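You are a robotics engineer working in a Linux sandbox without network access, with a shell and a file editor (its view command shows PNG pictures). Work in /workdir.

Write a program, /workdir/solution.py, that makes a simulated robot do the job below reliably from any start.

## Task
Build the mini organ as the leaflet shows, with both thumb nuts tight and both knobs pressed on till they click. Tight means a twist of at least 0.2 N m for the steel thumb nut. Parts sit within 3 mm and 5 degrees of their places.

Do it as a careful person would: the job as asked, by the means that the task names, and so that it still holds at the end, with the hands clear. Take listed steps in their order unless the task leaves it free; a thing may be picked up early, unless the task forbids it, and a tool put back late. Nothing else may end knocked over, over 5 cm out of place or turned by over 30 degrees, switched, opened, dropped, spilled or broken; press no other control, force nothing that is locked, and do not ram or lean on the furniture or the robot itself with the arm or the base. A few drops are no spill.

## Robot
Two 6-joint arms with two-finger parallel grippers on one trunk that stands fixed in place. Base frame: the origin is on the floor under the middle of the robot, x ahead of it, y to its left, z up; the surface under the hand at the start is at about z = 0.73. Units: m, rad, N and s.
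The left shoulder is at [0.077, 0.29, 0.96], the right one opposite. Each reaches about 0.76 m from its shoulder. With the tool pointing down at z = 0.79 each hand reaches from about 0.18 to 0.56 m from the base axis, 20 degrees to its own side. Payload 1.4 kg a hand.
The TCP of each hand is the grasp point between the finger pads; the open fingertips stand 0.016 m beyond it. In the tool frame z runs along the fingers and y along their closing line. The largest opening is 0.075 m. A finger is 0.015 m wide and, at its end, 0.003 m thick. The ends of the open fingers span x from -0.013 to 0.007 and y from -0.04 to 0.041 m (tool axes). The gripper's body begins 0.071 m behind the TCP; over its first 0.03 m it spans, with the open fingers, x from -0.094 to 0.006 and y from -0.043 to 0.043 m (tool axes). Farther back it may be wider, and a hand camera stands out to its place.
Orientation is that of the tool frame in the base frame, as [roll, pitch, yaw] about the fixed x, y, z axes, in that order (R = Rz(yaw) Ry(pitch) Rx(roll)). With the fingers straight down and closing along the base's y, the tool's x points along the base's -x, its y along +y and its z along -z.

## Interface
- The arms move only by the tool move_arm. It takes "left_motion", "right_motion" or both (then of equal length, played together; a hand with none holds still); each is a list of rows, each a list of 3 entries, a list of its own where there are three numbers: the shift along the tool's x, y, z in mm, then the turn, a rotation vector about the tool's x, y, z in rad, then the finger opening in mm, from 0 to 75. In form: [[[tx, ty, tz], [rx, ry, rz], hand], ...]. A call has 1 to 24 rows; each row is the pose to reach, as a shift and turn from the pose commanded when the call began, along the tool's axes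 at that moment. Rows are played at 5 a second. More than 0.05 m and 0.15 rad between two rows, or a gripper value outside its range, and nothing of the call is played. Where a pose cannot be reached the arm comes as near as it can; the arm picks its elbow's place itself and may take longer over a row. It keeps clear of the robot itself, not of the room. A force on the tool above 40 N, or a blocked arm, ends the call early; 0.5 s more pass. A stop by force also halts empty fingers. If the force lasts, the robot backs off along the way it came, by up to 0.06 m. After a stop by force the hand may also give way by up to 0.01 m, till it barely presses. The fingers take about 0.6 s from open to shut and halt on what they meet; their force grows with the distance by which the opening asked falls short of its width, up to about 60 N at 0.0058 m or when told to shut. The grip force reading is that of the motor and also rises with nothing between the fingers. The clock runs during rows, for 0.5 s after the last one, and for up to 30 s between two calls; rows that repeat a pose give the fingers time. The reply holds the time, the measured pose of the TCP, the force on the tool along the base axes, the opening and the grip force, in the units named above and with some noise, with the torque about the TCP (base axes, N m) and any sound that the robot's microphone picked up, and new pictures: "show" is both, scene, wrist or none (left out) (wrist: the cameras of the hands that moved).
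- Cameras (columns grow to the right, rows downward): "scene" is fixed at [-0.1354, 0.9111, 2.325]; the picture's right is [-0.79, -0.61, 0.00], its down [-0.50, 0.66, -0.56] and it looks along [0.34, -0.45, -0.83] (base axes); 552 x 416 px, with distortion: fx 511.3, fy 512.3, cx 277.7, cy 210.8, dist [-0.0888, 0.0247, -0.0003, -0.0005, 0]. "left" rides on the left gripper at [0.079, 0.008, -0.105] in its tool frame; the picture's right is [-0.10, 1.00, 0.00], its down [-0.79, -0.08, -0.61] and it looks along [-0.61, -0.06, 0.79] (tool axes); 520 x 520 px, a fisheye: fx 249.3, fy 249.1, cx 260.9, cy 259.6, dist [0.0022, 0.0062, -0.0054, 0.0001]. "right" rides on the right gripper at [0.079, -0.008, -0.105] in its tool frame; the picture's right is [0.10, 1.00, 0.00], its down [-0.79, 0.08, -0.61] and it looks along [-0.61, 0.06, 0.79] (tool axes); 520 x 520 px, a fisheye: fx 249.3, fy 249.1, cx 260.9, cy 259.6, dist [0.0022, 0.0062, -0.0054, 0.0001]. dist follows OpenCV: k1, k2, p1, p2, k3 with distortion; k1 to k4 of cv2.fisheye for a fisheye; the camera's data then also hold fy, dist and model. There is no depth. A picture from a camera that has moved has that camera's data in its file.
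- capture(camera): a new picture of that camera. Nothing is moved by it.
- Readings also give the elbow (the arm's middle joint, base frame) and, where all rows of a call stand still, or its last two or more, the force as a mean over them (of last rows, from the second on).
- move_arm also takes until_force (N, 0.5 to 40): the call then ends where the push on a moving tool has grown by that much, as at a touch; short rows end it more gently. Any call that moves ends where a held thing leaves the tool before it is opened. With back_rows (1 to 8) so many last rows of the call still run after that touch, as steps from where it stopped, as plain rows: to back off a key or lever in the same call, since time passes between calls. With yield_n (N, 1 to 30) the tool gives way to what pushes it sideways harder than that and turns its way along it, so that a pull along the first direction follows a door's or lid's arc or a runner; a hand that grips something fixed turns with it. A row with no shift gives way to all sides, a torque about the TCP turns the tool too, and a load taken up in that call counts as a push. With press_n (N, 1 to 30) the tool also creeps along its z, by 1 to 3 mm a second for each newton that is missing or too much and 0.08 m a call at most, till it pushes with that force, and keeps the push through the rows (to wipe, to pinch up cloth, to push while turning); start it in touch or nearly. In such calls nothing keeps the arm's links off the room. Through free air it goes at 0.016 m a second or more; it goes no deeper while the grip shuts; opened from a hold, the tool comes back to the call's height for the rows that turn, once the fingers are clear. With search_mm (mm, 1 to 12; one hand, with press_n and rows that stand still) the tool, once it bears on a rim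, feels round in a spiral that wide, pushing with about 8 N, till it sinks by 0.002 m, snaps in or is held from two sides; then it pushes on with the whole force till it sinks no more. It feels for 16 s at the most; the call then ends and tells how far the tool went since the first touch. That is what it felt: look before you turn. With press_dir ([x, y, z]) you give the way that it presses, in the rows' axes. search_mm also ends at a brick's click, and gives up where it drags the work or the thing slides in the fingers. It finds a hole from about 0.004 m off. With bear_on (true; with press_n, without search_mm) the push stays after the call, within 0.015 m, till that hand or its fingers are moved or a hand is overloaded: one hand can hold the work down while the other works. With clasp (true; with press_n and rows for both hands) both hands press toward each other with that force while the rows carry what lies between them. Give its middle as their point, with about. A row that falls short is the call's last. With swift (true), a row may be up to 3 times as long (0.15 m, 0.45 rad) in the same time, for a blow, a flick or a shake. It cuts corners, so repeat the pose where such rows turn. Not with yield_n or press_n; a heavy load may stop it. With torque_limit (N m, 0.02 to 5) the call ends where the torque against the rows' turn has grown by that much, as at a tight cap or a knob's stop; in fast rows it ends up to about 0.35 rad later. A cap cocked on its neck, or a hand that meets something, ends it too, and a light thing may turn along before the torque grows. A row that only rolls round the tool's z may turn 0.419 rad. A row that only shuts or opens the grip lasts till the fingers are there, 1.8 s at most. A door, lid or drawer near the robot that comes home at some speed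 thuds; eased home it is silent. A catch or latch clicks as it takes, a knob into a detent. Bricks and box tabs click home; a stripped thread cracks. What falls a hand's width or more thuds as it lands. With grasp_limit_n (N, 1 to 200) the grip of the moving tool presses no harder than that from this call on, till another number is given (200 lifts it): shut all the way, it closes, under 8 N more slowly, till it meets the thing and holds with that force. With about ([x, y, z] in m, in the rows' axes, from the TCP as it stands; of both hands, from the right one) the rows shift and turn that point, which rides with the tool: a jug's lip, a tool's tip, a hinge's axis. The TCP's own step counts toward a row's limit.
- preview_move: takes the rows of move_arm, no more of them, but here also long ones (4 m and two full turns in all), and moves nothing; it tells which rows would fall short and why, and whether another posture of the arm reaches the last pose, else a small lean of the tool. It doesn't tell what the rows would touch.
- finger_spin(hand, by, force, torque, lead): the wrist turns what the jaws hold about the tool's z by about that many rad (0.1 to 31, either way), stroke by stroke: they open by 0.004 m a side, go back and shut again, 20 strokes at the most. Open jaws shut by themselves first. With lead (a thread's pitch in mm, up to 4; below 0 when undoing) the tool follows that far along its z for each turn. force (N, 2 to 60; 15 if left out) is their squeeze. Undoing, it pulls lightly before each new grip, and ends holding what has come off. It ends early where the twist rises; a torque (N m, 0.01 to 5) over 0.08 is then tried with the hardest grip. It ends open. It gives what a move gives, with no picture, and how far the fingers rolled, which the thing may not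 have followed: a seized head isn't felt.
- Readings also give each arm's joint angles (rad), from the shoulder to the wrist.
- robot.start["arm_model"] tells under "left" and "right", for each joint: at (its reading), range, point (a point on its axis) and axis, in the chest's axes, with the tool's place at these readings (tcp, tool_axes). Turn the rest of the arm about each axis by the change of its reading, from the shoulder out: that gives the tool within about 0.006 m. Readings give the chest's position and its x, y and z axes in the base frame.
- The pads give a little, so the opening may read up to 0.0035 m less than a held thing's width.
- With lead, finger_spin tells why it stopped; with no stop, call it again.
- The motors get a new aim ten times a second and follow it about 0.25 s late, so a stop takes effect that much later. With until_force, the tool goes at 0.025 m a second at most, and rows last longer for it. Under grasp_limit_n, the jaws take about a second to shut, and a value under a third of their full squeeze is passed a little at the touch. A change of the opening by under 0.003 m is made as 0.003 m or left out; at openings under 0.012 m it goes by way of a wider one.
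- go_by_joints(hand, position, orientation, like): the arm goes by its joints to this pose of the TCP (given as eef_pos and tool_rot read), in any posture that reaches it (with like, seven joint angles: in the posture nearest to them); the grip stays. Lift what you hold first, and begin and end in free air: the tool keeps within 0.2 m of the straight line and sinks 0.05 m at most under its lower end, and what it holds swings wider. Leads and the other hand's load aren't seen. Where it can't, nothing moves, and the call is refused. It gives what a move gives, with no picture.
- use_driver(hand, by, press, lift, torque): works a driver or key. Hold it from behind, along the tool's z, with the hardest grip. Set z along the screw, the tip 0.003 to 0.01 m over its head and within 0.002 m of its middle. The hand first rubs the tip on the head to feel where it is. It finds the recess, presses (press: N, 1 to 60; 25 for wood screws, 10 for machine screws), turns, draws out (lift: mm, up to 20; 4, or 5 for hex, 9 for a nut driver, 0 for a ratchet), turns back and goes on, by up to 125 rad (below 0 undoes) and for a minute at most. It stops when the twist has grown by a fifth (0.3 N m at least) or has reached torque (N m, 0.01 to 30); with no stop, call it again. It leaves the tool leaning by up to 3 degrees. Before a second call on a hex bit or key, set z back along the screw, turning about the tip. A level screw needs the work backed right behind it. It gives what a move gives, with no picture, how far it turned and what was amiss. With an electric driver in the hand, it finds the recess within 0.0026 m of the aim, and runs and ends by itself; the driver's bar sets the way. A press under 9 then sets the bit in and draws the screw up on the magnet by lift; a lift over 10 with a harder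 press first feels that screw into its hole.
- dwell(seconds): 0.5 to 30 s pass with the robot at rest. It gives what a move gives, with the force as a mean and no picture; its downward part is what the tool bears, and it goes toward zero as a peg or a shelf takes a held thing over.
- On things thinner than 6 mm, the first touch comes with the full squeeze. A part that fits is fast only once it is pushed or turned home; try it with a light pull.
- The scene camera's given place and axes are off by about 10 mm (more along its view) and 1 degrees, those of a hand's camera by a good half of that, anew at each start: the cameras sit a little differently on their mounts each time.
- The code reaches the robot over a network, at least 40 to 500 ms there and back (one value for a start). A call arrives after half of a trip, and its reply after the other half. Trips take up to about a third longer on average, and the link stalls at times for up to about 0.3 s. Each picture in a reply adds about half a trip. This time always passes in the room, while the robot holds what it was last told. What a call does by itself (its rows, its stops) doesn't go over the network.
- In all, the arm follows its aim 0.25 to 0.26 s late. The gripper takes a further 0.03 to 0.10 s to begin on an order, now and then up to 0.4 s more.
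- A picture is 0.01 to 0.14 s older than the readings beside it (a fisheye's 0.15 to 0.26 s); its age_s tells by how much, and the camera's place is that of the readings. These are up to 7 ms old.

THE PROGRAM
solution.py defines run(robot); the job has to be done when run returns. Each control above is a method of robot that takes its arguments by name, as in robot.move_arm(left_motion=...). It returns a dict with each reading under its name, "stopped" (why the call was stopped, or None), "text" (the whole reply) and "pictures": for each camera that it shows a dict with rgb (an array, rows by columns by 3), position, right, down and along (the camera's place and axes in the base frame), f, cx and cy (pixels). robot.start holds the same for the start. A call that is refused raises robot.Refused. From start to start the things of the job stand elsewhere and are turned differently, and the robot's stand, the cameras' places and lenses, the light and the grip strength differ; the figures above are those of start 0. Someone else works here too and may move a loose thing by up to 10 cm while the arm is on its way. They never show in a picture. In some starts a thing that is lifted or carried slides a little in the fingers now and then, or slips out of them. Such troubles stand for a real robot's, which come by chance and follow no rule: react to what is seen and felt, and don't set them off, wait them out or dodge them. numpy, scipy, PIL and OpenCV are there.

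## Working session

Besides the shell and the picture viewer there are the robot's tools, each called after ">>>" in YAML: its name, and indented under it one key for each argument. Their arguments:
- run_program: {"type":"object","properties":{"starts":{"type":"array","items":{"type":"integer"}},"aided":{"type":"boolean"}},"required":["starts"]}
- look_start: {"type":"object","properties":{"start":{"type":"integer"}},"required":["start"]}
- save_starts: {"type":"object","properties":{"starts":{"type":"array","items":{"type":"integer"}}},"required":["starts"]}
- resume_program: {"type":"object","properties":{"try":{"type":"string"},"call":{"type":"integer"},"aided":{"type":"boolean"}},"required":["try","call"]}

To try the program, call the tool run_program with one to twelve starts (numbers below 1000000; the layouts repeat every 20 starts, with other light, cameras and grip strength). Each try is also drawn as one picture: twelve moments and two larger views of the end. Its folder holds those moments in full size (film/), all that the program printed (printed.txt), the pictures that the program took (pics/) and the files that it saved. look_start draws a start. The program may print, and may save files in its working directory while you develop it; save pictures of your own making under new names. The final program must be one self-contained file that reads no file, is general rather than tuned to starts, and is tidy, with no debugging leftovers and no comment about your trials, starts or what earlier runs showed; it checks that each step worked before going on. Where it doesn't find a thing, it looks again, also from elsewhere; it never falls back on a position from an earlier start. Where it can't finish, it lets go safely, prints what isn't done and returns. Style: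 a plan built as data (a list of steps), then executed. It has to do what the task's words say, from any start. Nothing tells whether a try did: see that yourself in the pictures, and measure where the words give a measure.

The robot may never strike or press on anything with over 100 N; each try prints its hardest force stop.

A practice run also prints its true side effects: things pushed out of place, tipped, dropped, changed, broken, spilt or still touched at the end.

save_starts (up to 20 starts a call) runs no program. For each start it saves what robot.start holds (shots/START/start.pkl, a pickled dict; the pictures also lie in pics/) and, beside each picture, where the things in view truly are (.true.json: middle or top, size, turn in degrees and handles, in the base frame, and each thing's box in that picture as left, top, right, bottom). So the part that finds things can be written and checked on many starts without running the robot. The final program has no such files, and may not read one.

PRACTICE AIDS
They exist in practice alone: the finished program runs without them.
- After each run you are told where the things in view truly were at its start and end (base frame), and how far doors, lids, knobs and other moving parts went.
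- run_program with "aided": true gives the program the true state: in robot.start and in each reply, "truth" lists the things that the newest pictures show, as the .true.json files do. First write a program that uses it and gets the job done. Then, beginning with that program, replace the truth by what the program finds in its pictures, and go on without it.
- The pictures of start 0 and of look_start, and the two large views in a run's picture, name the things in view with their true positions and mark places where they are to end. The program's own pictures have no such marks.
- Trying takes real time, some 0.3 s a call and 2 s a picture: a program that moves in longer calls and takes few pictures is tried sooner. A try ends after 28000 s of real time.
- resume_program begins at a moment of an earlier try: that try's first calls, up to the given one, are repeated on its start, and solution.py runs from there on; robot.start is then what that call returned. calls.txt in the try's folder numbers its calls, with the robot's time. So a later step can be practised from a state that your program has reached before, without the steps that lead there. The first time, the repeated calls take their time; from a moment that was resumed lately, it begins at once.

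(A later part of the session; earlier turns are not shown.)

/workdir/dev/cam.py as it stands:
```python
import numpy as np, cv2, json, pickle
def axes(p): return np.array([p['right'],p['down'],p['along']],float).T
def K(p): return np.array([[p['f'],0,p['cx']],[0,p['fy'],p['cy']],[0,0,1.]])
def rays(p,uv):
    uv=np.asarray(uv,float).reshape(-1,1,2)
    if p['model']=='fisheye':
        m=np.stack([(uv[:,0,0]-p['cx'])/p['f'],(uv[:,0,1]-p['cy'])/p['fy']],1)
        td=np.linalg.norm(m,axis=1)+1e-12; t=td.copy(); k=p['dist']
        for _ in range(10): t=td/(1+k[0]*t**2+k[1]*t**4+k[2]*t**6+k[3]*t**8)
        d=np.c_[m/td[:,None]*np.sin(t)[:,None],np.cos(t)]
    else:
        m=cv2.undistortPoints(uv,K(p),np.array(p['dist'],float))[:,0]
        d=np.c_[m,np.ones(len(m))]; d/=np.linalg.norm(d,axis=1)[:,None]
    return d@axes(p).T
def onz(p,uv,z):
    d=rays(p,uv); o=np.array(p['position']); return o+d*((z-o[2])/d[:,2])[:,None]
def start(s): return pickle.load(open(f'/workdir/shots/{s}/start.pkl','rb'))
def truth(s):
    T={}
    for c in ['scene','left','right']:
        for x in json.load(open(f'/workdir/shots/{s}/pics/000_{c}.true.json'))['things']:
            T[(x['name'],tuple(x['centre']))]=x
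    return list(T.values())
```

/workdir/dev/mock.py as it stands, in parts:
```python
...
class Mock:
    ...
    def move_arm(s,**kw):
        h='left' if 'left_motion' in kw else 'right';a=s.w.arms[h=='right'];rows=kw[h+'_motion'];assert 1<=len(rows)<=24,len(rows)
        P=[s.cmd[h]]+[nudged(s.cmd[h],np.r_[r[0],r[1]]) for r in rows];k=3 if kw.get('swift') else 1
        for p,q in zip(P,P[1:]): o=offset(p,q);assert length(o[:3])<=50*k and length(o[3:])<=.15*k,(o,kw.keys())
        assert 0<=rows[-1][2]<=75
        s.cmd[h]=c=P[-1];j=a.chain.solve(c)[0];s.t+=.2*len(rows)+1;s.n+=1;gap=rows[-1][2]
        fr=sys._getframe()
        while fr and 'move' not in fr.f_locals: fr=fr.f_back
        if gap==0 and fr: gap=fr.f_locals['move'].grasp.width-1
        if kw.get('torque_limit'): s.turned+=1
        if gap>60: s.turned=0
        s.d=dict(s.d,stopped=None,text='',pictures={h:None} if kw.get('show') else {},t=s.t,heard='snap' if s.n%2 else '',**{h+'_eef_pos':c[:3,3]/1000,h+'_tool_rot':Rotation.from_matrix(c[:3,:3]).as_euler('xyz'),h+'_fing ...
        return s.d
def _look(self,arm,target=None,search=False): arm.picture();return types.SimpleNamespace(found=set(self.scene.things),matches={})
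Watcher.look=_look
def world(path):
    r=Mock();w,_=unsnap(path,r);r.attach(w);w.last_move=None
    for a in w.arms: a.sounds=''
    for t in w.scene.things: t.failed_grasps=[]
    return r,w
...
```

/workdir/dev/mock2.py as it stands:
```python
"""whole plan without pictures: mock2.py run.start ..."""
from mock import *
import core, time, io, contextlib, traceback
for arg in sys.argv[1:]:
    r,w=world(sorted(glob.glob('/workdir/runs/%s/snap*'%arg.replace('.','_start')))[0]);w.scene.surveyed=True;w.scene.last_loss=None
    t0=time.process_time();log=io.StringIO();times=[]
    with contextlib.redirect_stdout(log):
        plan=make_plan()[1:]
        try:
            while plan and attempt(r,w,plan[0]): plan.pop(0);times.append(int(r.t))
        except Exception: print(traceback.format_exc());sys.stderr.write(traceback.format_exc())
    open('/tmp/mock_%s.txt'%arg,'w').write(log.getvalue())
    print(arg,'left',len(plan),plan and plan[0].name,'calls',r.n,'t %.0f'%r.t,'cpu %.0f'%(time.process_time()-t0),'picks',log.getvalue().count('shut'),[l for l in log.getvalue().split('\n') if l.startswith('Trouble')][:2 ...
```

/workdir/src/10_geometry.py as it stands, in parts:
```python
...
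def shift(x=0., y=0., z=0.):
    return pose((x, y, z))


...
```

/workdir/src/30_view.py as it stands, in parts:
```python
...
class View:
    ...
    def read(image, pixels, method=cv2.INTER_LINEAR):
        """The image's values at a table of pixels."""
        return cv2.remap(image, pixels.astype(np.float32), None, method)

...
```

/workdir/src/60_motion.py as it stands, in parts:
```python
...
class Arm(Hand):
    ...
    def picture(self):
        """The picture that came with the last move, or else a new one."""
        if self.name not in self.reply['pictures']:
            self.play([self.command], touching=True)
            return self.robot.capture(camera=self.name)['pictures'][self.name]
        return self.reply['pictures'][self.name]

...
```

```bash
cd /workdir; cat src/40* src/50*
```

```text
# ---------------------------------------------------------------- the arms' joints

class Chain:
    """The six joints of one arm: a yaw, three pitches, a sideways tilt and a roll."""

    USED = [0, 1, 3, 4, 5, 6]

    def __init__(self, start, name):
        model = start['arm_model'][name]
        chest = pose(np.array(start['chest position']) * 1000, Rotation.from_matrix(np.array(start['chest axes']).T).as_matrix())
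        self.home = np.array(model['at'])[self.USED]
        self.limits = np.array(model['range'])[self.USED]
        self.points = apply(chest, np.array(model['point'])[self.USED] * 1000)
        self.axes = unit(np.array(model['axis'])[self.USED] @ chest[:3, :3].T)
        self.tool = chest @ pose(np.array(model['tcp']) * 1000, Rotation.from_matrix(np.array(model['tool_axes']).T).as_matrix())
        self.centre = self.points[5] + self.axes[5] * ((self.points[4] - self.points[5]) @ self.axes[5])

    def forward(self, joints):
        """The tool's pose, and for each joint a point on its axis and the axis."""
        frame, points, axes = np.eye(4), [], []
        for point, axis, angle in zip(self.points, self.axes, joints - self.home):
            points.append(apply(frame, point))
            axes.append(frame[:3, :3] @ axis)
            turned = rot(axis * angle)
            frame = frame @ pose(point - turned @ point, turned)
        return frame @ self.tool, np.array(points), np.array(axes)

    def solve(self, tools):
        """The joint angles for a stack of tool poses, with the elbow up, or straight if they are too far."""
        def angle_about(axis, start, end):
            return np.arctan2(np.cross(start, end) @ axis, (start * end).sum(-1) - (start @ axis) * (end @ axis))

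        def turned(axis, angles, vectors):
            return Rotation.from_rotvec(np.outer(angles, axis)).apply(vectors)

        moves = np.reshape(tools, (-1, 4, 4)) @ inverse(self.tool)
        base, shoulder, elbow, wrist, centre = *self.points[:4], self.centre
        yaw, pitch, _, _, tilt, roll = self.axes
        centres = moves[:, :3, :3] @ centre + moves[:, :3, 3]
        swing = angle_about(yaw, centre - base, centres - base)
        rolls = turned(yaw, -swing, moves[:, :3, :3] @ roll)
        tilts = unit(np.cross(pitch, rolls)) * np.sign(np.cross(pitch, roll) @ tilt)
        bend = angle_about(pitch, tilt, tilts)
        span = turned(yaw, -swing, centres - base) + base - turned(pitch, bend, centre - wrist) - shoulder
        upper, lower = elbow - shoulder, wrist - elbow
        cosine = ((span * span).sum(1) - upper @ upper - lower @ lower) / (2 * length(upper) * length(lower))
        folded = angle_about(pitch, upper, lower)
        fold = np.sign(folded) * np.arccos(cosine.clip(-1, 1)) - folded
        lift = angle_about(pitch, upper + turned(pitch, fold, lower), span)
        sway = angle_about(tilt, roll, turned(pitch, -bend, rolls))
        twist = angle_about(roll, np.einsum('nji,nj->ni', moves[:, :3, :3], turned(yaw, swing, tilts)), tilt)
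        return wrapped(self.home + np.c_[swing, lift, fold, bend - lift - fold, sway, twist])


# ---------------------------------------------------------------- what is known, and how well

class Belief:
    """A Kalman filter over the errors of both arms and the poses of all things."""

    def __init__(self):
        self.doubt, self.members = np.zeros((0, 0)), []

    def enrol(self, member, deviations):
        member.slot = slice(len(self.doubt), len(self.doubt) + len(deviations))
        self.doubt = block_diag(self.doubt, np.diag(deviations ** 2))
        self.members.append(member)

    def dismiss(self, member):
        size = member.slot.stop - member.slot.start
        self.doubt = np.delete(np.delete(self.doubt, member.slot, 0), member.slot, 1)
        for later in self.members[self.members.index(member) + 1:]:
            later.slot = slice(later.slot.start - size, later.slot.stop - size)
        self.members.remove(member)

    def loosen(self, member, deviations, kept=1.):
        """Adds doubt to a member, and keeps only a share of what was known about it."""
        self.doubt[:, member.slot] *= kept
        self.doubt.T[:, member.slot] *= kept
        self.doubt[member.slot, member.slot] += np.diag(deviations ** 2)

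    def widened(self, member, columns):
        matrix = np.zeros((6, len(self.doubt)))
        matrix[:, member.slot] = columns
        return matrix

    def learn(self, link, match, noise):
        """Takes in a match; the link tells how its pose depends on all the errors."""
        doubt = link @ self.doubt @ link.T + noise
        firmness = np.linalg.inv(doubt)
        left = np.linalg.inv(firmness + match.information)
        gain = self.doubt @ link.T @ firmness
        self.update(gain @ left @ (match.firmness + match.information) @ match.step, gain @ (doubt - left) @ gain.T)

    def observe(self, link, surplus, deviations):
        """Takes in that some linked figures are greater than believed by a surplus."""
        gain = self.doubt @ link.T @ np.linalg.inv(link @ self.doubt @ link.T + np.diag(deviations ** 2))
        self.update(gain @ surplus, gain @ link @ self.doubt)

    def update(self, steps, relief):
        self.doubt = (self.doubt - relief + (self.doubt - relief).T) / 2
        for member in self.members:
            member.correct(steps[member.slot])


class Thing:
    """A thing of the job. Its pose is kept in the frame of what carries it: a hand, the case or nothing."""

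    def __init__(self, belief, kind, frame, deviations):
        self.belief, self.kind, self.local, self.parent = belief, kind, frame, None
        self.best_view, self.failed_grasps = 0., []
        belief.enrol(self, deviations)

    @property
    def part(self):
        return PART_OF[self.kind]

    @property
    def shape(self):
        return SHAPES[self.kind]

    @property
    def pose(self):
        return self.parent.pose @ self.local if self.parent else self.local

    def correct(self, step):
        self.local = nudged(self.local, step)

    def sway(self):
        """How its pose in the room depends on all the errors."""
        return self.belief.widened(self, carrier(self.pose)) + (self.parent.sway() if self.parent else 0)

    def pass_to(self, parent, local, deviations):
        self.parent, self.local = parent, local
        self.belief.loosen(self, deviations, 0.)


class Hand:
    """Where a hand and its camera truly are: the readings, corrected by what the pictures have taught."""

    BASE, ZERO, SAG, GEAR, LASH, PLAY, FLANGE, MOUNT = (slice(6 * n, 6 * n + 6) for n in range(8))
    ERRORS = np.r_[spread((20, 2, 2), (0.1, 0.8, 0.35)), np.array([0.3, 0.6, 0.5, 2.6, 1.4, 2.1]) * DEG,
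                   np.array([0.01, 0.3, 1.1, 0.9, 0.5, 0.2]) * DEG, np.full(6, 0.002), np.full(6, 0.1 * DEG),
                   np.full(6, 0.1 * DEG), spread((0.7, 0.7, 2), 0.4), spread((3.5, 3.5, 6.5), 0.5)]

    def __init__(self, belief, start, name):
        self.belief, self.name, self.side = belief, name, 1 if name == 'left' else -1
        self.chain, self.balance, self.finger_views = Chain(start, name), Balance(), 0
        self.errors = np.zeros(len(self.ERRORS))
        belief.enrol(self, self.ERRORS)
        self.joints, self.slack = self.chain.home, np.zeros(6)
        self.take_readings(start)
        belief.observe((carrier(inverse(self.pose)) @ self.sway())[:3], np.zeros(3), np.array([2., 4., 4.]))
        picture = start['pictures'][name]
        axes = Rotation.from_matrix(np.array([picture['right'], picture['down'], picture['along']]).T).as_matrix()
        self.given_mount = inverse(self.reading) @ pose(np.array(picture['position']) * 1000, axes)

    def take_readings(self, reply):
        axes = Rotation.from_euler('xyz', reply[self.name + '_tool_rot']).as_matrix()
        self.reading = pose(np.array(reply[self.name + '_eef_pos']) * 1000, axes)
        self.gap = reply[self.name + '_finger_gap'] * 1000
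        joints = np.array(reply[self.name + '_joint angles'])[Chain.USED]
        self.slack = (self.slack + (joints - self.joints) / (0.15 * DEG)).clip(-1, 1)
        kept = np.ones(len(self.errors))
        kept[self.PLAY] = np.exp(-length(joints - self.joints) / 0.3 - 0.05)
        self.errors *= kept
        self.belief.loosen(self, self.ERRORS * np.sqrt(1 - kept ** 2), kept)
        self.joints = joints
        self.correct(0)

    def bending(self, joints):
        """What each kind of joint error adds to the joint angles, for each unit of it."""
        tool, points, axes = self.chain.forward(joints)
        masses = np.vstack([points[2:4], apply(tool, (-44, 0, -110))])
        weights = np.array([[1, 1, 1], [0.4, 0.3, 0.5], [0, 0.4, 0.7], [0, 0, 2], [0, 0, 2], [0, 0, 2]])
        load = (np.cross(axes[:, None], masses - points[:, None])[..., 2] * weights).sum(1) / 300
        return np.array([np.ones(6), load, joints - self.chain.home, self.slack, np.ones(6)])

    def joint_errors(self, joints):
        return (self.bending(joints) * self.errors[self.ZERO.start:self.PLAY.stop].reshape(-1, 6)).sum(0)

    def corrected(self, reading, joints):
        """The true pose of the tool for a reading."""
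        bent = self.chain.forward(joints + self.joint_errors(joints))[0] @ inverse(self.chain.forward(joints)[0])
        return nudged(nudged(np.eye(4), self.errors[self.BASE]) @ bent @ reading, self.errors[self.FLANGE])

    def correct(self, step):
        self.errors += step
        self.pose = self.corrected(self.reading, self.joints)

    @property
    def mount(self):
        return nudged(self.given_mount, self.errors[self.MOUNT])

    @property
    def camera(self):
        return self.pose @ self.mount

    def sway(self):
        """How the tool's pose in the room depends on all the errors."""
        _, points, axes = self.chain.forward(self.joints)
        twists = np.c_[np.cross(points, axes), axes].T
        columns = [np.eye(6), *(twists * row for row in self.bending(self.joints)), carrier(self.pose), np.zeros((6, 6))]
        return self.belief.widened(self, np.hstack(columns))

    def camera_sway(self):
        columns = np.zeros((6, len(self.errors)))
        columns[:, self.MOUNT] = carrier(self.camera)
        return self.sway() + self.belief.widened(self, columns)


# ---------------------------------------------------------------- the scene

class Mat:
    """The outline of the mat, gathered from all pictures."""

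    CELL, BORDER = 4., 37.

    def __init__(self):
        self.cells = np.dstack(np.meshgrid(np.arange(0, 900, self.CELL), np.arange(-800, 800, self.CELL), MAT_TOP))
        self.votes = np.zeros(self.cells.shape[:2])
        self.frame, self.half = shift(z=MAT_TOP), np.full(2, 1000.)

    def add(self, view, camera):
        points = apply(inverse(camera), self.cells)
        pixels = view.project(points)
        vote = view.read(view.chances['mat'], pixels) - view.read(view.chances['table'] + 0.2 * view.chances['pale'], pixels)
        steepness = (camera[2, 3] - MAT_TOP) / np.linalg.norm(points, axis=2)
        self.votes += (vote - 0.1) * view.holds(pixels) * (steepness - 0.45).clip(0) / (points ** 2).sum(2)
        solid = cv2.morphologyEx((self.votes > 0).astype(np.uint8), cv2.MORPH_OPEN, np.ones((3, 3), np.uint8))
        count, labels, stats, _ = cv2.connectedComponentsWithStats(solid)
        large = 1 + np.flatnonzero(stats[1:, cv2.CC_STAT_AREA] > 400)
        if len(large):
            middle, size, angle = cv2.minAreaRect(self.cells[np.isin(labels, large), :2].astype(np.float32))
            self.frame, self.half = flat(*middle, MAT_TOP, angle * DEG), np.array(size) / 2

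    def inside(self, points):
        """How far the points lie inside the outline."""
        return (self.half - abs(apply(inverse(self.frame), points)[..., :2])).min(-1)

    def floor(self, points):
        return MAT_TOP - MAT_THICKNESS * (self.inside(points) < -2)

    def outward(self, point):
        """The direction from the point to the nearest edge."""
        local = apply(inverse(self.frame), point)[:2]
        axis = np.argmin(self.half - abs(local))
        return self.frame[:3, axis] * np.sign(local[axis])

    def supports(self, shape, frame):
        """Whether a thing can lie so: against the mat's edge, or level on the table, which goes on behind the mat."""
        middle = apply(frame, shape.middle)
        if abs(frame[2, :3]).max() < np.cos(4 * DEG):
            return self.inside(apply(frame, shape.corners)).max() > -6
        return self.inside(middle) > -self.BORDER or self.outward(middle)[0] > 0.7

    def tour(self):
        """Places to look at, first along the edges at the sides, then along the others, then between them."""
        places = apply(self.frame, list(itertools.product(*(np.linspace(-h, h, 1 + round(h / 85)) for h in self.half - 25), [0])))
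        return sorted(places, key=lambda place: (-round(abs(place[1] - self.frame[1, 3]) / (1.7 * self.half.max())),
                                                 self.inside(place) > 50, place[1] < 0))


class Scene:
    """The things that have been found, kept up to date from the pictures."""

    FLAT = spread((4, 4, 0.3), (0.3, 0.3, 4))

    def __init__(self, belief):
        self.belief, self.mat, self.things = belief, Mat(), []
        self.last_loss, self.surveyed = None, False

    @property
    def case(self):
        return next((thing for thing in self.things if thing.kind == 'case'), None)

    def loose(self, part=None):
        return [thing for thing in self.things if not thing.parent and thing.kind != 'case' and part in (None, thing.part)]

    def surplus(self, part):
        return sum(thing.part == part for thing in self.things) - PARTS[part]

    def missing(self):
        """The patches of the parts of which fewer have been found than the job has."""
        return [patch for patch in PATCHES[1:] if sum(map(self.surplus, patch.kinds)) < 0]

    def forget(self, thing):
        self.last_loss = thing.pose[:3, 3]
        self.things.remove(thing)
        self.belief.dismiss(thing)

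    def restings(self, kind, frame):
        """The ways in which a thing may lie near a level frame: (pose, its deviations)."""
        shape, place = SHAPES[kind], frame[:3, 3]
        along = np.eye(3)[0 if PART_OF[kind] in KEYS else 1]
        inside = 99 if kind == 'case' else self.mat.inside(place)
        edge = np.cross(UP, self.mat.outward(place))
        turns = 1 if kind in ('case', 'strip', 'board', *ROUND) else 10 if PART_OF[kind] in ROUND else 2
        tips = np.array([] if inside > 8 else [0] * int(inside > -Mat.BORDER - 8) if kind in TOPPLED else [0, 5, 25, 45])
        level = self.FLAT * ((2.5, 2.5, 1, 1, 1, 1) if kind == 'case' else (1, 1, 1, 1, 1, 3) if turns > 2 else 1)

        def lowered(axes, floor):
            middle = axes @ shape.middle
            return pose((place[0] - middle[0], place[1] - middle[1], floor - (shape.corners @ axes[2]).min()), axes)

        for yaw in np.arange(turns) * 2 * np.pi / turns:
< truncated lines 306-307 >
...  if inside > -6:
                yield lowered(axes, MAT_TOP), level
            for angle in tips * DEG:
                tipped = lowered(rot(edge * angle) @ axes, MAT_TOP - MAT_THICKNESS)
                points = apply(tipped, np.vstack([shape.points, shape.corners]))
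                overlap = self.mat.inside(points[points[:, 2] < MAT_TOP]).max()
                if angle == 0 and overlap < 6 and self.mat.supports(shape, shift(*-10 * self.mat.outward(place)) @ tipped):
                    yield tipped, level
                elif angle > 0 and abs(overlap) < 4 + 3 / angle and kind in ROUND:
                    yield tipped, spread(3, (10, 10, 1))
                elif angle > 0 and abs(overlap) < 4 + 3 / angle and abs(tipped[2, :3] @ along) < 0.2:
                    yield tipped, spread(3, 3 + 6 * along)


Sighting = namedtuple('Sighting', 'score kind resting deviations match')


class Look:
    """All that is learnt from one picture."""

    NOISE = np.diag(spread(0.2, 0.1) ** 2)

    def __init__(self, scene, hand, picture):
        self.scene, self.belief, self.hand, self.view = scene, scene.belief, hand, View(picture, hand.balance)
        self.fingers = finger_shape(round(hand.gap), hand.side)
        self.matches, self.found = {}, set()

    def covers(self, but):
        back = inverse(self.hand.camera)
        return [(self.fingers, inverse(self.hand.mount))] + [
            (thing.shape, back @ thing.pose) for thing in self.scene.things if thing is not but]

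    def noise(self, thing):
        """The covariance of a match's own error. A small round thing tells little about its distance and its tilt."""
        if thing.part not in ROUND:
            return self.NOISE
        top = shift(z=12)
        sight = unit((inverse(thing.pose @ top) @ self.hand.camera)[:3, 3])
        return self.NOISE + carrier(top) @ block_diag(5 ** 2 * np.outer(sight, sight), (4 * DEG) ** 2 * np.eye(3)) @ carrier(top).T

    def match(self, shape, frame, sway, noise, covers):
        link = carrier(inverse(frame)) @ (sway - self.hand.camera_sway())
        doubt = link @ self.belief.doubt @ link.T + noise
        if shape is SHAPES['case']:
            doubt = 2 * doubt + np.diag(doubt.diagonal())
        return Match(self.view, shape, inverse(self.hand.camera) @ frame, doubt, covers).fit(), link

    def follow_fingers(self):
        match, link = self.match(self.fingers, self.hand.pose, self.hand.sway(), np.diag(spread(0.5, 0.5) ** 2), [])
        if match.edges > 0.45 and match.paint > 0.75 and match.clear > 0.6:
            self.belief.learn(link, match, np.diag(spread(0.7, 0.7) ** 2))
            self.hand.finger_views += 1

    @staticmethod
    def believable(kind, match, expected=False):
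        """Whether a match is good enough. For a thing that is expected there, good edges make up for doubtful paint."""
        least = {'black key': (0.35, 0.55), 'board': (0.42, 0.35), 'case': (0.45, 0.45), 'nut': (0.55, 0.35), 'nut on its side': (0.4, 0.5)}
        edges, paint = least.get(kind, (0.5, 0.5))
        paint -= expected * np.clip(match.edges - 0.5, 0, paint / 2)
        return match.visible and match.edges > edges and match.paint > paint and match.surprise < 5

    def follow(self, thing, slips=(spread((5, 5, 0.3), (0.3, 0.3, 4)),)):
        """Looks for a thing where it is expected, then as if it had slipped. None if it is out of sight."""
        covers, noise = self.covers(thing), self.noise(thing)
        least = 0.15 if self.scene.case in (thing, thing.parent) else 0.3
        for slip in (np.zeros(6), *slips):
            match, link = self.match(thing.shape, thing.pose, thing.sway(), noise + np.diag(slip ** 2), covers)
            if not slip.any() and (not match.visible or match.shown < least):
                return None
            self.matches.setdefault(thing, match)
            if self.believable(thing.kind, match, not slip.any()) and (match.shown > 1.5 * least or not slip.any()):
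                self.belief.loosen(thing, 3 * slip)
                self.belief.learn(link, match, noise)
                self.matches[thing] = match
                self.found.add(thing)
                return True
        return False

    def follow_all(self, target):
        """Follows the case, the target and what is held or lies near, and forgets the things that are plainly gone."""
        eye, case = self.hand.camera[:3, 3], self.scene.case
        if case:
            self.follow(case)
        for thing in self.scene.things:
            if thing.parent is self.hand and thing is not case and thing.kind not in TOPPLED:
                self.belief.loosen(thing, spread((0.15, 0.15, 0.6), 0.3) if thing.kind in ROUND else spread(0.5, 0.5))
                self.follow(thing, (spread((1.5, 1.5, 3), 3), spread(5, 8)))
            elif thing.parent is case and thing.kind == 'cover' and thing is not target:
                self.follow(thing, (spread(0.5, 0.3),))
        for thing in sorted(self.scene.loose(), key=lambda thing: length(thing.pose[:3, 3] - eye)):
            sight = eye - thing.pose[:3, 3]
            if thing in self.scene.things and (thing is target or length(sight) < 420 and unit(sight)[2] > 0.5):
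                found = self.follow(thing)
                if found:
                    self.reconsider(thing)
                elif found is False and self.is_gone(thing):
                    self.scene.forget(thing)
        if target and target.parent is case:
            self.follow(target, (spread(3, 3),))

    def is_gone(self, thing):
        """Whether a thing that has not been found should have been, and no stranger of its paint is in front of it."""
        match = self.matches[thing]
        return match.shown > 0.8 and match.detail > 0.6 * thing.best_view and match.clear > 0.3

    def sighting(self, kind, resting, deviations, covers):
        """How well a thing that lies so explains the picture, or None if it is not convincing."""
        match = self.match(SHAPES[kind], resting, 0, np.diag(deviations ** 2), covers)[0]
        if not self.believable(kind, match) or match.clear < 0.6:
            return None
        on_mat = kind == 'case' or self.scene.mat.inside(resting[:3, 3]) > 0
        if not on_mat and PART_OF[kind] in KEYS and match.ends < 0.35 or kind == 'nut' and match.holes < 0.3:
            return None
        if not on_mat and not self.scene.mat.supports(SHAPES[kind], self.hand.camera @ match.pose):
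            return None
        score = match.score - 0.07 * lean(resting)
        if kind in TOPPLED and not on_mat:
            score += 0.12 * self.scene.mat.outward(resting[:3, 3]) @ (resting @ TOPPLED[kind].frame)[:3, 2]
        return Sighting(score, kind, resting, deviations, match) if score > (1.28 if on_mat and kind == 'black key' else 1.45) else None

    def identify(self, parts, frames, but=None):
        """The best of all parts and ways to lie at the frames, if any. Toppled ones are tried where there is cause."""
        covers, found = self.covers(but), []
        cause = self.scene.surveyed and (but or sum(map(self.scene.surplus, parts)) < 0)
        for kinds in (parts, [kind for kind in TOPPLED if cause and PART_OF[kind] in parts]):
            if not any(sighting.score > 1.7 for sighting in found):
                found += filter(None, (self.sighting(kind, resting, deviations, covers)
                                       for kind in kinds for frame in frames for resting, deviations in self.scene.restings(kind, frame)
                                       if unit(self.hand.camera[:3, 3] - resting[:3, 3]) @ resting[:3, 2] > 0.4))
        return max(found, key=lambda sighting: sighting.score, default=None)

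    def unexplained(self):
        """A mask of the pixels that show neither the fingers nor a thing already found."""
        mask = np.zeros(self.view.grey.shape, np.float32)
        cv2.circle(mask, (round(self.view.lens['cx']), round(self.view.lens['cy'])), PICTURE_RIM, 1, -1)
        for shape, frame in self.covers(None):
            points = apply(frame, shape.points)
            pixels = self.view.project(points).round().astype(np.int32)
            for number in np.unique(shape.owner[points[:, 2] > 0]):
                outline = cv2.convexHull(pixels[(shape.owner == number) & (points[:, 2] > 0)])
                cv2.fillConvexPoly(mask, outline, 0)
        return cv2.erode(mask, np.ones((3, 3), np.uint8))

    def patches(self, patch):
        """Level frames at which a patch of a paint lies, the likeliest first."""
        free = self.unexplained()
        _, paint, heights, xs, ys, margin, ground = patch
        cell, size = 2., 400
        corner = self.hand.camera[:2, 3] + 80 * self.hand.camera[:2, 2] - cell * size / 2
        cells = np.dstack(np.meshgrid(*(corner[:, None] + cell * np.arange(size)), MAT_TOP)).astype(np.float32)
        tables = [cv2.resize(self.view.project(apply(inverse(self.hand.camera), cells[2::5, 2::5] + height * UP)), (size, size))
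                  for height in heights]
        seen = np.min([self.view.read(free, pixels) for pixels in tables], axis=0)
        seen *= unit(self.hand.camera[:3, 3] - cells)[..., 2] > 0.55
        painted = np.min([self.view.read(self.view.chances[paint], pixels) for pixels in tables], axis=0) * seen
        half = np.array([np.ptp(xs), np.ptp(ys)]) / 2
        stride = int(np.clip(half.min() / 8, 1, 4))
        spots = np.argwhere(cv2.blur(painted, (int(half.min()) * 2 - 3,) * 2)[::stride, ::stride] > 0.25) * stride
        spots = spots[self.scene.mat.inside(cells[tuple(spots.T)]) > -110].reshape(-1, 2)
        if not len(spots):
            return
        filled = np.array(list(itertools.product(*(np.linspace(-h, h, int(np.clip(h / 5, 3, 14))) for h in half))))
        rim = np.array([p for p in itertools.product(*(np.linspace(-h, h, int(np.clip(h / 8, 3, 10))) for h in half + margin))
                        if (abs(np.array(p)) > half + margin - 0.1).sum() == 1])
        yaws = np.arange(0, np.pi, max(5 * DEG, 8 / half.max()))
        ends = abs(rim[:, half.argmax()]) > half.max()

        def mean_at(image, points, yaw):
            steps = np.round(points @ rot(yaw * UP)[:2, :2].T / cell).astype(int) @ (1, size)
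            return image.take(steps[:, None] + spots @ (size, 1), mode='clip').mean(0)

        guessed = painted + 0.3 * (1 - seen)
        scores = np.array([mean_at(guessed, filled, yaw) - 0.8 * mean_at(painted, rim[~ends], yaw)
                           - 0.2 * mean_at(painted, rim[ends], yaw) for yaw in yaws])
        yaws, scores, places = yaws[scores.argmax(0)], scores.max(0), cells[tuple(spots.T)]
        for _ in range(25):
            best = scores.argmax()
            if scores[best] < (0.3 if paint == 'green' else 0.45):
                return
            frame = flat(*places[best], yaws[best])
            around = self.view.project(apply(inverse(self.hand.camera) @ frame, np.c_[rim, np.full(len(rim), heights[-1])]))[None]
            open_to_view = self.view.read(free, around)
            needed = ground * open_to_view.sum() * (0.5 if -Mat.BORDER < self.scene.mat.inside(places[best]) < 0 else 1)
            if (self.view.read(self.view.chances['ground'], around) * open_to_view).sum() >= needed:
                yield frame
            scores[(abs(apply(inverse(frame), places)[:, :2]) < half + margin + 3).all(1)] = 0

    def gaps_in_border(self):
        """The middles and lengths of the stretches where something unknown hides the table next to the mat."""
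        mat, free = self.scene.mat, self.unexplained()
        for side in range(4):
            edge = mat.frame @ turn(z=side * np.pi / 2) @ shift(y=mat.half[1 - side % 2])
            along = np.arange(-mat.half[side % 2] - 8, mat.half[side % 2] + 9, 2.)
            points = apply(edge, np.outer(along, (1, 0, 0)) + (0, 5, -2))
            pixels = self.view.project(apply(inverse(self.hand.camera), points))[None]
            seen = (self.view.read(free, pixels)[0] > 0.5) & (unit(self.hand.camera[:3, 3] - points)[:, 2] > 0.6)
            hidden = seen & (self.view.read(self.view.chances['grey'], pixels)[0] > 0.4)
            for first, last in np.flatnonzero(np.diff(np.r_[0, hidden, 0])).reshape(-1, 2):
                yield edge @ shift(along[first:last].mean()), 2. * (last - first)

    def discover(self, patches):
        """Adds the things that the picture shows and that are not yet known."""
        for patch in patches:
            for frame in self.patches(patch):
                self.consider(patch.kinds, [frame])
        for frame, extent in list(self.gaps_in_border()):
            for patch in patches:
                if patch.paint in ('pale', 'black') and abs(extent - np.ptp(patch.xs) - 12) < 0.3 * np.ptp(patch.xs) + 11:
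                    self.consider(patch.kinds, [frame @ shift(y=out) for out in (3, 12, 21)])

    def discover_case(self):
        for frame in itertools.islice(self.patches(PATCHES[0]), 1):
            frames = [frame @ turn(z=yaw * DEG) @ shift(-np.mean(PATCHES[0].xs)) for yaw in range(0, 360, 15)]
            self.consider(('case',), frames)

    def consider(self, kinds, frames):
        sighting = self.identify(kinds, frames)
        if sighting and sighting.match.shown > (0.5 if kinds == ('case',) else 0.7) and self.has_room(sighting):
            self.adopt(sighting)

    def has_room(self, sighting):
        points = apply(self.hand.camera @ sighting.match.pose, SHAPES[sighting.kind].points)
        return all((thing.shape.bounds.distance(apply(inverse(thing.pose), points)) < 0.5).mean() < 0.2 for thing in self.scene.things)

    def adopt(self, sighting):
        free = np.where(sighting.deviations > spread(1, 1), spread(100, 30), sighting.deviations)
        thing = Thing(self.belief, sighting.kind, sighting.resting, free)
        self.belief.learn(carrier(inverse(thing.pose)) @ (thing.sway() - self.hand.camera_sway()), sighting.match, self.NOISE)
        for other in self.scene.loose():
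            if thing.shape.bounds.distance(apply(inverse(thing.pose) @ other.pose, [other.shape.middle])) < 0:
                self.scene.forget(other)
        self.scene.things.append(thing)
        self.matches[thing] = sighting.match
        thing.best_view = sighting.match.detail

    def reconsider(self, thing):
        """Decides anew what a thing is and which way round it lies, if this is the best view of it so far."""
        match = self.matches[thing]
        if match.detail > 1.15 * thing.best_view and match.shown > 0.85:
            thing.best_view = match.detail
            level = flat(*apply(thing.pose, thing.shape.middle)[:2], MAT_TOP, heading(thing.pose))
            sighting = self.identify(look_alikes(thing.part), [level], thing)
            if sighting and (sighting.kind != thing.kind or length(offset(thing.pose, sighting.resting)[3:]) > 1):
                self.scene.forget(thing)
                self.found.discard(thing)
                self.adopt(sighting)
```

```bash
cd /workdir/dev; sed -n 30,60p core.py; ls w; cat p2.py; cat t4.py; cat t13.py
```

```text
    def __init__(s,run,n=0):
        s.calls=[r for r in records(run) if r[0]=='call'];s.start=undo(s.calls[0][4]);s.n=n
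    def __getattr__(s,name):
        def call(**kw):
            s.n+=1;return undo(s.calls[s.n][4])
        return call
def note(*a): print(*a)
def topmap(sc,s=None,k=2.):
    im=np.full((int(620/k),int(1150/k),3),255,np.uint8);o=sc.case.pose[:3,3] if sc.case else np.array([400,0,0])
    P=lambda p:np.round(np.c_[(575-p[:,1]+o[1])/k,(320-p[:,0]+o[0])/k]).astype(np.int32)
    cv2.polylines(im,[P(apply(sc.mat.frame,[(a*sc.mat.half[0],b*sc.mat.half[1],0) for a,b in((1,1),(1,-1),(-1,-1),(-1,1))]))],True,(0,120,0))
    for t in sc.things:
        for so in t.shape.solids:
            col={'white':(180,180,180),'hole':(0,0,255),None:(100,100,100),'grey':(255,255,0),'black':(0,0,0)}.get(so.paint) or PC[so.paint]
            cv2.fillConvexPoly(im,cv2.convexHull(P(apply(t.pose,so.corners))),col)
        if lean(t.pose)>.06: cv2.putText(im,'%d'%(lean(t.pose)/DEG),tuple(P(t.pose[None,:3,3])[0].tolist()),0,.4,(255,0,255))
    for c in (aligned_truth(sc,s) if s is not None else []): cv2.circle(im,tuple(P(c['f'][None,:3,3])[0].tolist()),3,(255,0,0),1)
    cv2.putText(im,str(s),(4,14),0,.5,(0,0,0));return im
def aligned_truth(sc,s):
    T=cam.truth(s%20)
    for t in T: t['f']=flat(*np.array(t['centre'])*1000,(t['yaw']+90)*DEG)
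    c=[t for t in T if 'case' in t['name']][0];A=flat(*sc.case.pose[:2,3],769,heading(sc.case.pose))@inverse(c['f'])
    for t in T: t['f']=A@t['f']
    return T
0.pkl
1.pkl
10.pkl
11.pkl
12.pkl
14.pkl
15.pkl
18.pkl
19.pkl
2.pkl
3.pkl
8.pkl
from p1 import *
def job(s):
    w=pickle.load(open('w/%d.pkl'%s,'rb'));sc=w.scene;p=Planner(sc,w.arms);t0=time.time();pl=p.handy_place()
    out='%d case %s -> %s (%.1f):'%(s,sc.case.pose[:2,3].round(),pl[:2,3].round(),p.reach_cost(pl[None])[0])
    for t in p.in_the_way(sc.case,pl):
        m=p.plan(t,None,[p.swept(sc.case,pl)]);out+=' %s %s'%(t.kind,m and desc(m))
        if m: t.local=m.place
    m=p.plan_pull(pl);out+=' pull %s'%(m and desc(m));sc.case.local=pl;n=0;tot=0
    for kind,seat in STEPS:
        o=' | '+kind[:3];worst=0
        for _ in range(4):
            best=None
            for t in sc.loose(kind): best=p.plan(t,seat,beat=best.cost if best else np.inf) or best
            if not best and sc.loose(kind) and _==0 and (m:=p.plan_rake(sc.loose(kind)[0])):
                o+=' RAKE %s->%s %s'%(m.thing.pose[:2,3].round(),m.place[:2,3].round(),[t.kind for t in p.in_the_way(m.thing,m.place)]);m.thing.local=m.place;worst=9;continue
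            if not best: worst=99;o+=' NONE(%s,%d)'%([t.pose[:2,3].round().tolist() for t in sc.loose(kind)],len(p.seatings(sc.loose(kind)[0],seat)) if sc.loose(kind) else 0);break
            o+=' '+desc(best);n+=1;worst=max(worst,best.cost-2*(best.place is not None)+9*(_>1))
            if best.place is None: best.thing.parent=sc.case;best.thing.local=best.seat;break
            best.thing.local=best.place
        if worst>2.5: out+=o
    return out+' moves %d %.0fs'%(n,time.time()-t0)
if __name__=='__main__':
    import multiprocessing as mp
    for o in mp.Pool(2).imap(job,[int(s) for s in sys.argv[1:]]): print(o,flush=True)
from core import *
def istrue(sc,s,t):
    T=aligned_truth(sc,s);c=apply(t.pose,(t.shape.low+t.shape.high)/2);d=[length(c-x['f'][:3,3]) for x in T];j=int(np.argmin(d))
    if d[j]>14 or t.kind in ROUND: return None
    dy=wrapped(heading(t.pose)-heading(T[j]['f']))/DEG
    if t.kind in('strip','board'): dy=(dy+90)%180-90
    return j,d[j],dy,T[j]['tilt']
def replay(run,s,verbose):
    R=Replay(run);w=Watcher(R);sc=w.scene;t0=time.time();ims=[]
    for c in R.calls[1:]:
        d=undo(c[4]);a=w.arms['right_motion' in c[3]];a.take_reply(d)
        if not d['pictures']: continue
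        before=list(sc.things);k=w.look(a,search=bool(sc.case))
        for t in sc.things:
            if t not in before and verbose and t in k.matches:
                m=k.matches[t];tr=istrue(sc,s,t)
                if verbose(t,tr):
                    u,v=k.view.project(apply(m.pose,(t.shape.low+t.shape.high)/2));r=28 if t.kind in ROUND else 70;u=np.clip(u,r,520-r);v=np.clip(v,r,520-r)
                    im=draw(k.view.lens,[m],sc=75/r,crop=(v-r,v+r),xc=(u-r,u+r),label='%d.%d %s t%d'%(s,c[1],t.kind[:4],lean(t.pose)/DEG))
                    cv2.putText(im,'%d %d %d %d %d'%(m.edges*100,m.paint*100,m.clear*100,m.holes*100,m.ends*100 if t.kind.endswith('key') else length(m.eye)),(1,145),0,.4,(0,255,255));ims.append(im)
    txt='';used=set();T=aligned_truth(sc,s)
    for t in sc.things:
        tr=istrue(sc,s,t)
        if tr:
            used.add(tr[0])
            if tr[1]>8 or abs(tr[2])>4 or abs(lean(t.pose)/DEG-tr[3])>5: txt+=' [%s off %.1f yaw %.0f tilt %.0f/%d]'%(t.kind,tr[1],tr[2],lean(t.pose)/DEG,tr[3])
        elif t.kind not in('cover',*ROUND): txt+=' (%s %d %d t%d)'%(t.kind[:5],*t.pose[:2,3],lean(t.pose)/DEG)
    print(s,''.join(str(sum(t.kind==k for t in sc.things)) for k in SHAPES),'%.0fs'%(time.time()-t0),txt,'miss',[(T[j]['name'][6:11],T[j]['centre'][:2],T[j]['tilt']) for j in range(len(T)) if j not in used],'mat',sc.mat.half.round(),flush=True)
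    return topmap(sc,s,2.5),ims
def job(run): return replay(run,int(run.split('start')[1]),V)
if __name__=='__main__':
    import multiprocessing as mp
    cv2.setNumThreads(1)
    V=eval('lambda t,tr:'+sys.argv[1]);runs=[os.path.basename(r) for p in sys.argv[2:] for r in sorted(glob.glob('/workdir/runs/'+p))]
    res=mp.Pool(2).map(job,runs,1);mont([r[0] for r in res],4,'v/b.png');ims=[i for r in res for i in r[1]]
    if ims: mont(ims[:84],12,'v/a.png')
"""t13.py run upto x,y : replay the survey and show the sightings near a place"""
from core import *
import core
cv2.setNumThreads(1)
def job(a):
    name,upto,p=a.split(':');p=np.array([float(v) for v in p.split(',')]);R=Replay(name.replace('.','_start'));w=Watcher(R);sc=w.scene;ims=[];txt='== '+name;t0=time.time()
    tried=[];orig=Look.match
    def match(self,shape,frame,sway,noise,covers):
        m=orig(self,shape,frame,sway,noise,covers)
        if length(frame[:2,3]-p)<35: tried.append((next((k for k in SHAPES if SHAPES[k] is shape),'f'),m[0],frame,np.ndim(sway)))
        return m
    Look.match=match
    for c in R.calls[1:int(upto)+1]:
        d=undo(c[4]);a=w.arms['right_motion' in c[3]];a.take_reply(d)
        if not d['pictures'] or not a.reply['pictures']: continue
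        tried.clear();k=w.look(a,search=bool(sc.case));near=[t for t in sc.things if length(t.pose[:2,3]-p)<35]
        T=[t for t in tried if t[0]!='f' and t[1].visible]
        if T:
            best=[max(g,key=lambda t:t[1].score) for g in ([t for t in T if (t[0] in TOPPLED)==b] for b in (0,1)) if g]
            txt+='\n%d '%c[1]+' | '.join('%s %.2f(%d %d %d %d)'%(t[0].replace(' on its','').replace(' side','~'),t[1].score,t[1].edges*100,t[1].paint*100,t[1].clear*100,t[1].holes*100) for t in best)+' => '+str([(t.kind.replace(' on its','').replace(' side','~'),*t.pose[:3,3].round().astype(int).tolist(),round(heading(t.pose)/DEG),round(lean(t.pose)/DEG)) for t in near])
            m=best[-1][1];u,v=k.view.project(apply(m.pose,m.shape.middle));r=25 if m.shape.radius<30 else 80;u=np.clip(u,r,520-r);v=np.clip(v,r,520-r)
            ims.append(draw(k.view.lens,[m],sc=90/r,crop=(v-r,v+r),xc=(u-r,u+r),label='%s:%d'%(name,c[1])))
    Look.match=orig
    return txt+'\n%.0fs '%(time.time()-t0)+''.join(str(sum(t.part==k for t in sc.things)) for k in PARTS)+str([(t.kind,t.pose[:2,3].round().tolist()) for t in sc.things if t.kind in TOPPLED]),ims
if __name__=='__main__':
    import multiprocessing as mp
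    res=mp.Pool(2).map(job,sys.argv[1:],1);print('\n'.join(r[0] for r in res));mont([i for r in res for i in r[1]],8,'v/a.png')
```

```bash
cd /workdir/dev; python - <<'E'
s=open('mock.py').read()
s=s.replace("    for a in w.arms: a.sounds=''\n","    for a in w.arms: a.sounds='';a.usable=(a.chain.limits+(0.02,-0.02)).T\n    w.scene.surveyed=True;w.scene.last_loss=None\n")
s=s.replace("if gap==0 and fr: gap=fr.f_locals['move'].grasp.width-1","if gap==0: gap=fr.f_locals['move'].grasp.width-1 if fr else 23")
s=s.replace("def _look(self,arm,target=None,search=False): arm.picture();return","def _look(self,arm,target=None,search=False):\n    arm.picture()\n    if target and target.kind=='nut' and target.parent is self.scene.case: target.local=shift(z=-.4)@target.local\n    return")
s=s.replace(".6*(s.turned>5)",".6*(s.turned>1)")
open('mock.py','w').write(s)
E
timeout 550 python mock2.py 012.1 & timeout 550 python mock2.py 012.3; wait
```

```text
012.1 left 20 lay the contact strip in calls 124 t 415 cpu 16 picks 2 ['Trouble with "lay the contact strip in": the strip cannot be reached', 'Trouble with "lay the contact strip in": the strip cannot be reached']
012.3 left 0 [] calls 422 t 1132 cpu 28 picks 29 []
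```

```bash
cd /workdir/dev; head -30 /tmp/mock_012.1.txt | cut -c1-160; head -20 ../runs/012_start1/notes.txt | cut -c1-150; grep -n -A22 STROKES /tmp/mock_012.3.txt | head -40 | cut -c1-140
```

```text
handy [361.   71.5] from [391.   71.5]
pick case True moved [0. 0. 0. 0. 0. 0.] miss [ 0.8  1.1 -2.2]
pick case True moved [0. 0. 0. 0. 0. 0.] miss [-0.1  0.8 -0.7]
shut [-0.1  0.2 -0.3 -0.   0.  -0.1] gap 5.0 of 6.0 0.0
pulled [-24.8   9.3   0.2] [ 5.2  1.5 -0.6] [0.6, -0.6, 0.6]
case at [337.4  79.2 738. ] -0.8159250945612142
PLAN None
PLAN None
PLAN ('board', [356.0, -173.0], 'right', 'cost 1.2', [0.0, 0.0, 9.0], 'pitch 20', False)
pick board True moved [0. 0. 0. 0. 0. 0.] miss [-0.6 -0.7 -3.7]
pick board True moved [0. 0. 0. 0. 0. 0.] miss [-0.5  0.4 -0.7]
shut [-0.   0.3 -0.2 -0.1  0.  -0.2] gap 22.8 of 23.8 0.1
carry TT [ 0.1 -0.   0.2 -0.  -0.  -0. ] at [-0.8  0.6 34.7  0.   0.1 -0.3]
carry TT [ 0.1 -0.   0.2 -0.  -0.  -0. ] at [ 0.7 -0.  10.5 -0.  -0.2  0.3]
carry TT [ 0.1 -0.   0.2 -0.  -0.  -0. ] at [-0.1  0.1 -1.2  0.   0.  -0.2]
SEATED board True [0. 0. 0. 0. 0. 0.]
PLAN None
search [235.9  73.8] []
PLAN None
RAKE None
search [509.3 484.3 738. ] []
search [355.6 486.4 738. ] []
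search [202.  488.5 738. ] []
search [ 498.  -342.8  738. ] []
search [ 344.4 -340.7  738. ] []
search [ 190.7 -338.7  738. ] []
search [504.8 153.5 738. ] []
search [197.5 157.6 738. ] []
search [507.  318.9 738. ] []
search [199.7 323.1 738. ] []
  2     6 things + ['case'] - []
  3    11 things + ['C/F key', 'D/G/A key', 'strip', 'board', 'black key', 'nut'] - []
  4    17 things + ['C/F key', 'D/G/A key', 'E/B key'] - []
  5    23 things + ['D/G/A key', 'knob', 'nut'] - []
  6    27 things + ['high C key'] - []
  7    31 things + ['E/B key'] - []
 10    44 things + ['cover'] - []
 11    48 things + ['black key', 'black key'] - []
 12    53 things + ['black key', 'black key', 'knob'] - []
 15    65 handy [371.   61.5] from [391.   71.5]
 16    71 pick case True moved [ 0.1 -0.  -0.   0.  -0.   0. ] miss [-1.1 -0.3 -0.7]
 18    75 pick case True moved [ 0.2 -0.1 -0.   0.  -0.   0. ] miss [-0.6  0.4  0.9]
 20    78 shut [-1.9  0.2 -1.1  0.1 -0.5  0. ] gap 5.9 of 6.0 50.2
 21    81 pulled [1.8 3.8 0.7] [-0.3 -1.   0.3] [5.8, 2.8, 2.1]
 25    91 case at [375.4  65.5 737.7] -1.0656983292107078
 25    91 PLAN ('cover', [463.0, -215.0], 'right', 'cost 1.1', [0.0, 0.0, 4.0], 'pitch 20', False)
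 27    98 pick cover True moved [-0.7 -0.1  0.1  0.1  0.1 -0. ] miss [ 0.4 -1.  -1.3]
 28   101 pick cover True moved [-0.6 -0.   0.1  0.1  0.   0. ] miss [ 1.  -0.3  1.3]
 30   104 shut [ 0.2 -0.2 -1.5  0.   0.1  0.3] gap 57.3 of 58.5 49.5
 31   109 carry TT [-0.1 -0.3  1.9 -0.1 -0.8  0. ] at [-1.3 -1.2 48.7 -0.5 -0.5 -0.1]
207:STROKES left 1.3831853071796036 -2.2168146928203836
208-NUT [0.  0.  4.6] [374.3 -28.3] 1.9347048195496985
209-stroke twist 0.00 gap 23.0 [-0.1  1.2  4.4]
210-NUT [0.  0.  4.2] [374.3 -28.3] 1.9347048195496985
211-stroke twist 0.00 gap 23.0 [-0.1  1.2  4.4]
212-NUT [0.  0.  3.8] [374.3 -28.3] 1.9347048195496985
213-stroke twist 0.00 gap 23.0 [-0.1  1.2  4.4]
214-NUT [0.  0.  3.4] [374.3 -28.3] 1.9347048195496985
215-stroke twist 0.00 gap 23.0 [-0.1  1.2  4.4]
216-NUT [0. 0. 3.] [374.3 -28.3] 1.9347048195496985
217-stroke twist 0.00 gap 23.0 [-0.1  1.2  4.4]
218-NUT [0.  0.  2.6] [374.3 -28.3] 1.9347048195496985
219-stroke twist 0.00 gap 23.0 [-0.1  1.2  4.4]
220-NUT [0.  0.  2.2] [374.3 -28.3] 1.9347048195496985
221-stroke twist 0.00 gap 23.0 [-0.1  1.2  4.4]
222-NUT [0.  0.  1.8] [374.3 -28.3] 1.9347048195496985
223-stroke twist 0.00 gap 23.0 [-0.1  1.2  4.4]
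224-NUT [0.  0.  1.4] [374.3 -28.3] 1.9347048195496985
225-stroke twist 0.00 gap 23.0 [-0.1  1.2  4.4]
226-NUT [0. 0. 1.] [374.3 -28.3] 1.9347048195496985
227-slow True twist 0.00 gap 23.0 [1.7, 0.2, -0.1]
228-NUT [0.  0.  0.6] [374.3 -28.3] 1.9347048195496985
229-slow True twist 0.60 gap 23.0 [1.7, 0.2, -0.1]
--
255:STROKES right 2.2831853071796004 -1.3168146928203868
256-NUT [0.  0.  4.6] [373.4 -29.2] 0.42632642123626163
257-stroke twist 0.00 gap 23.0 [-0.9  0.6  2.7]
258-NUT [0.  0.  4.2] [373.4 -29.2] 0.42632642123626163
259-stroke twist 0.00 gap 23.0 [-1.   1.1  2.9]
260-NUT [0.  0.  3.8] [373.4 -29.2] 0.42632642123626163
261-stroke twist 0.00 gap 23.0 [-1.1  1.3  2.9]
262-NUT [0.  0.  3.4] [373.4 -29.2] 0.42632642123626163
263-stroke twist 0.00 gap 23.0 [-1.1  1.3  2.9]
264-NUT [0. 0. 3.] [373.4 -29.2] 0.42632642123626163
265-stroke twist 0.00 gap 23.0 [-1.1  1.3  2.9]
266-NUT [0.  0.  2.6] [373.4 -29.2] 0.42632642123626163
267-stroke twist 0.00 gap 23.0 [-1.1  1.3  2.9]
268-NUT [0.  0.  2.2] [373.4 -29.2] 0.42632642123626163
269-stroke twist 0.00 gap 23.0 [-1.1  1.3  2.9]
270-NUT [0.  0.  1.8] [373.4 -29.2] 0.42632642123626163
```

```bash
cd /workdir/dev; sed -i 's/^Watcher.look=_look/Watcher.look=_look;Arm.yielding=lambda *a:np.zeros(6)/' mock.py
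timeout 560 python mock2.py 012.{0,1,12,13,14,18,4} & timeout 560 python mock2.py 012.{5,6,7,9} 011.{11,19,2,8}; wait
```

```text
012.0 left 0 [] calls 361 t 977 cpu 18 picks 25 []
012.5 left 0 [] calls 370 t 980 cpu 24 picks 26 []
012.6 left 3 screw the right thumb nut tight calls 370 t 1051 cpu 17 picks 22 ['Trouble with "screw the right thumb nut tight": no nut is to be seen', 'Trouble with "screw the right thumb nut tight": no nut is to be seen']
012.1 left 0 [] calls 416 t 1127 cpu 32 picks 31 []
012.7 left 0 [] calls 380 t 1015 cpu 21 picks 27 []
012.12 left 0 [] calls 402 t 1082 cpu 28 picks 28 []
012.9 left 0 [] calls 342 t 907 cpu 30 picks 22 []
012.13 left 0 [] calls 356 t 950 cpu 21 picks 24 []
012.14 left 0 [] calls 342 t 913 cpu 27 picks 23 []
011.11 left 0 [] calls 397 t 1062 cpu 39 picks 28 []
012.18 left 14 put the A key on its pins calls 204 t 611 cpu 8 picks 10 ['Trouble with "put the A key on its pins": no D/G/A key is to be seen', 'Trouble with "put the A key on its pins": no D/G/A key is to be seen']
012.4 left 0 [] calls 366 t 985 cpu 23 picks 26 []
011.19 left 3 screw the right thumb nut tight calls 409 t 1169 cpu 27 picks 24 ['Trouble with "screw the right thumb nut tight": no nut is to be seen', 'Trouble with "screw the right thumb nut tight": no nut is to be seen']
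011.2 left 11 put the high C key on its pins calls 473 t 1124 cpu 46 picks 52 ['Trouble with "put the high C key on its pins": the high C key could not be taken up', 'Trouble with "put the high C key on its pins": the high C key could not be taken up']
011.8 left 1 press the right knob on calls 486 t 1369 cpu 45 picks 28 ['Trouble with "press the right knob on": no knob is to be seen', 'Trouble with "press the right knob on": no knob is to be seen']
```

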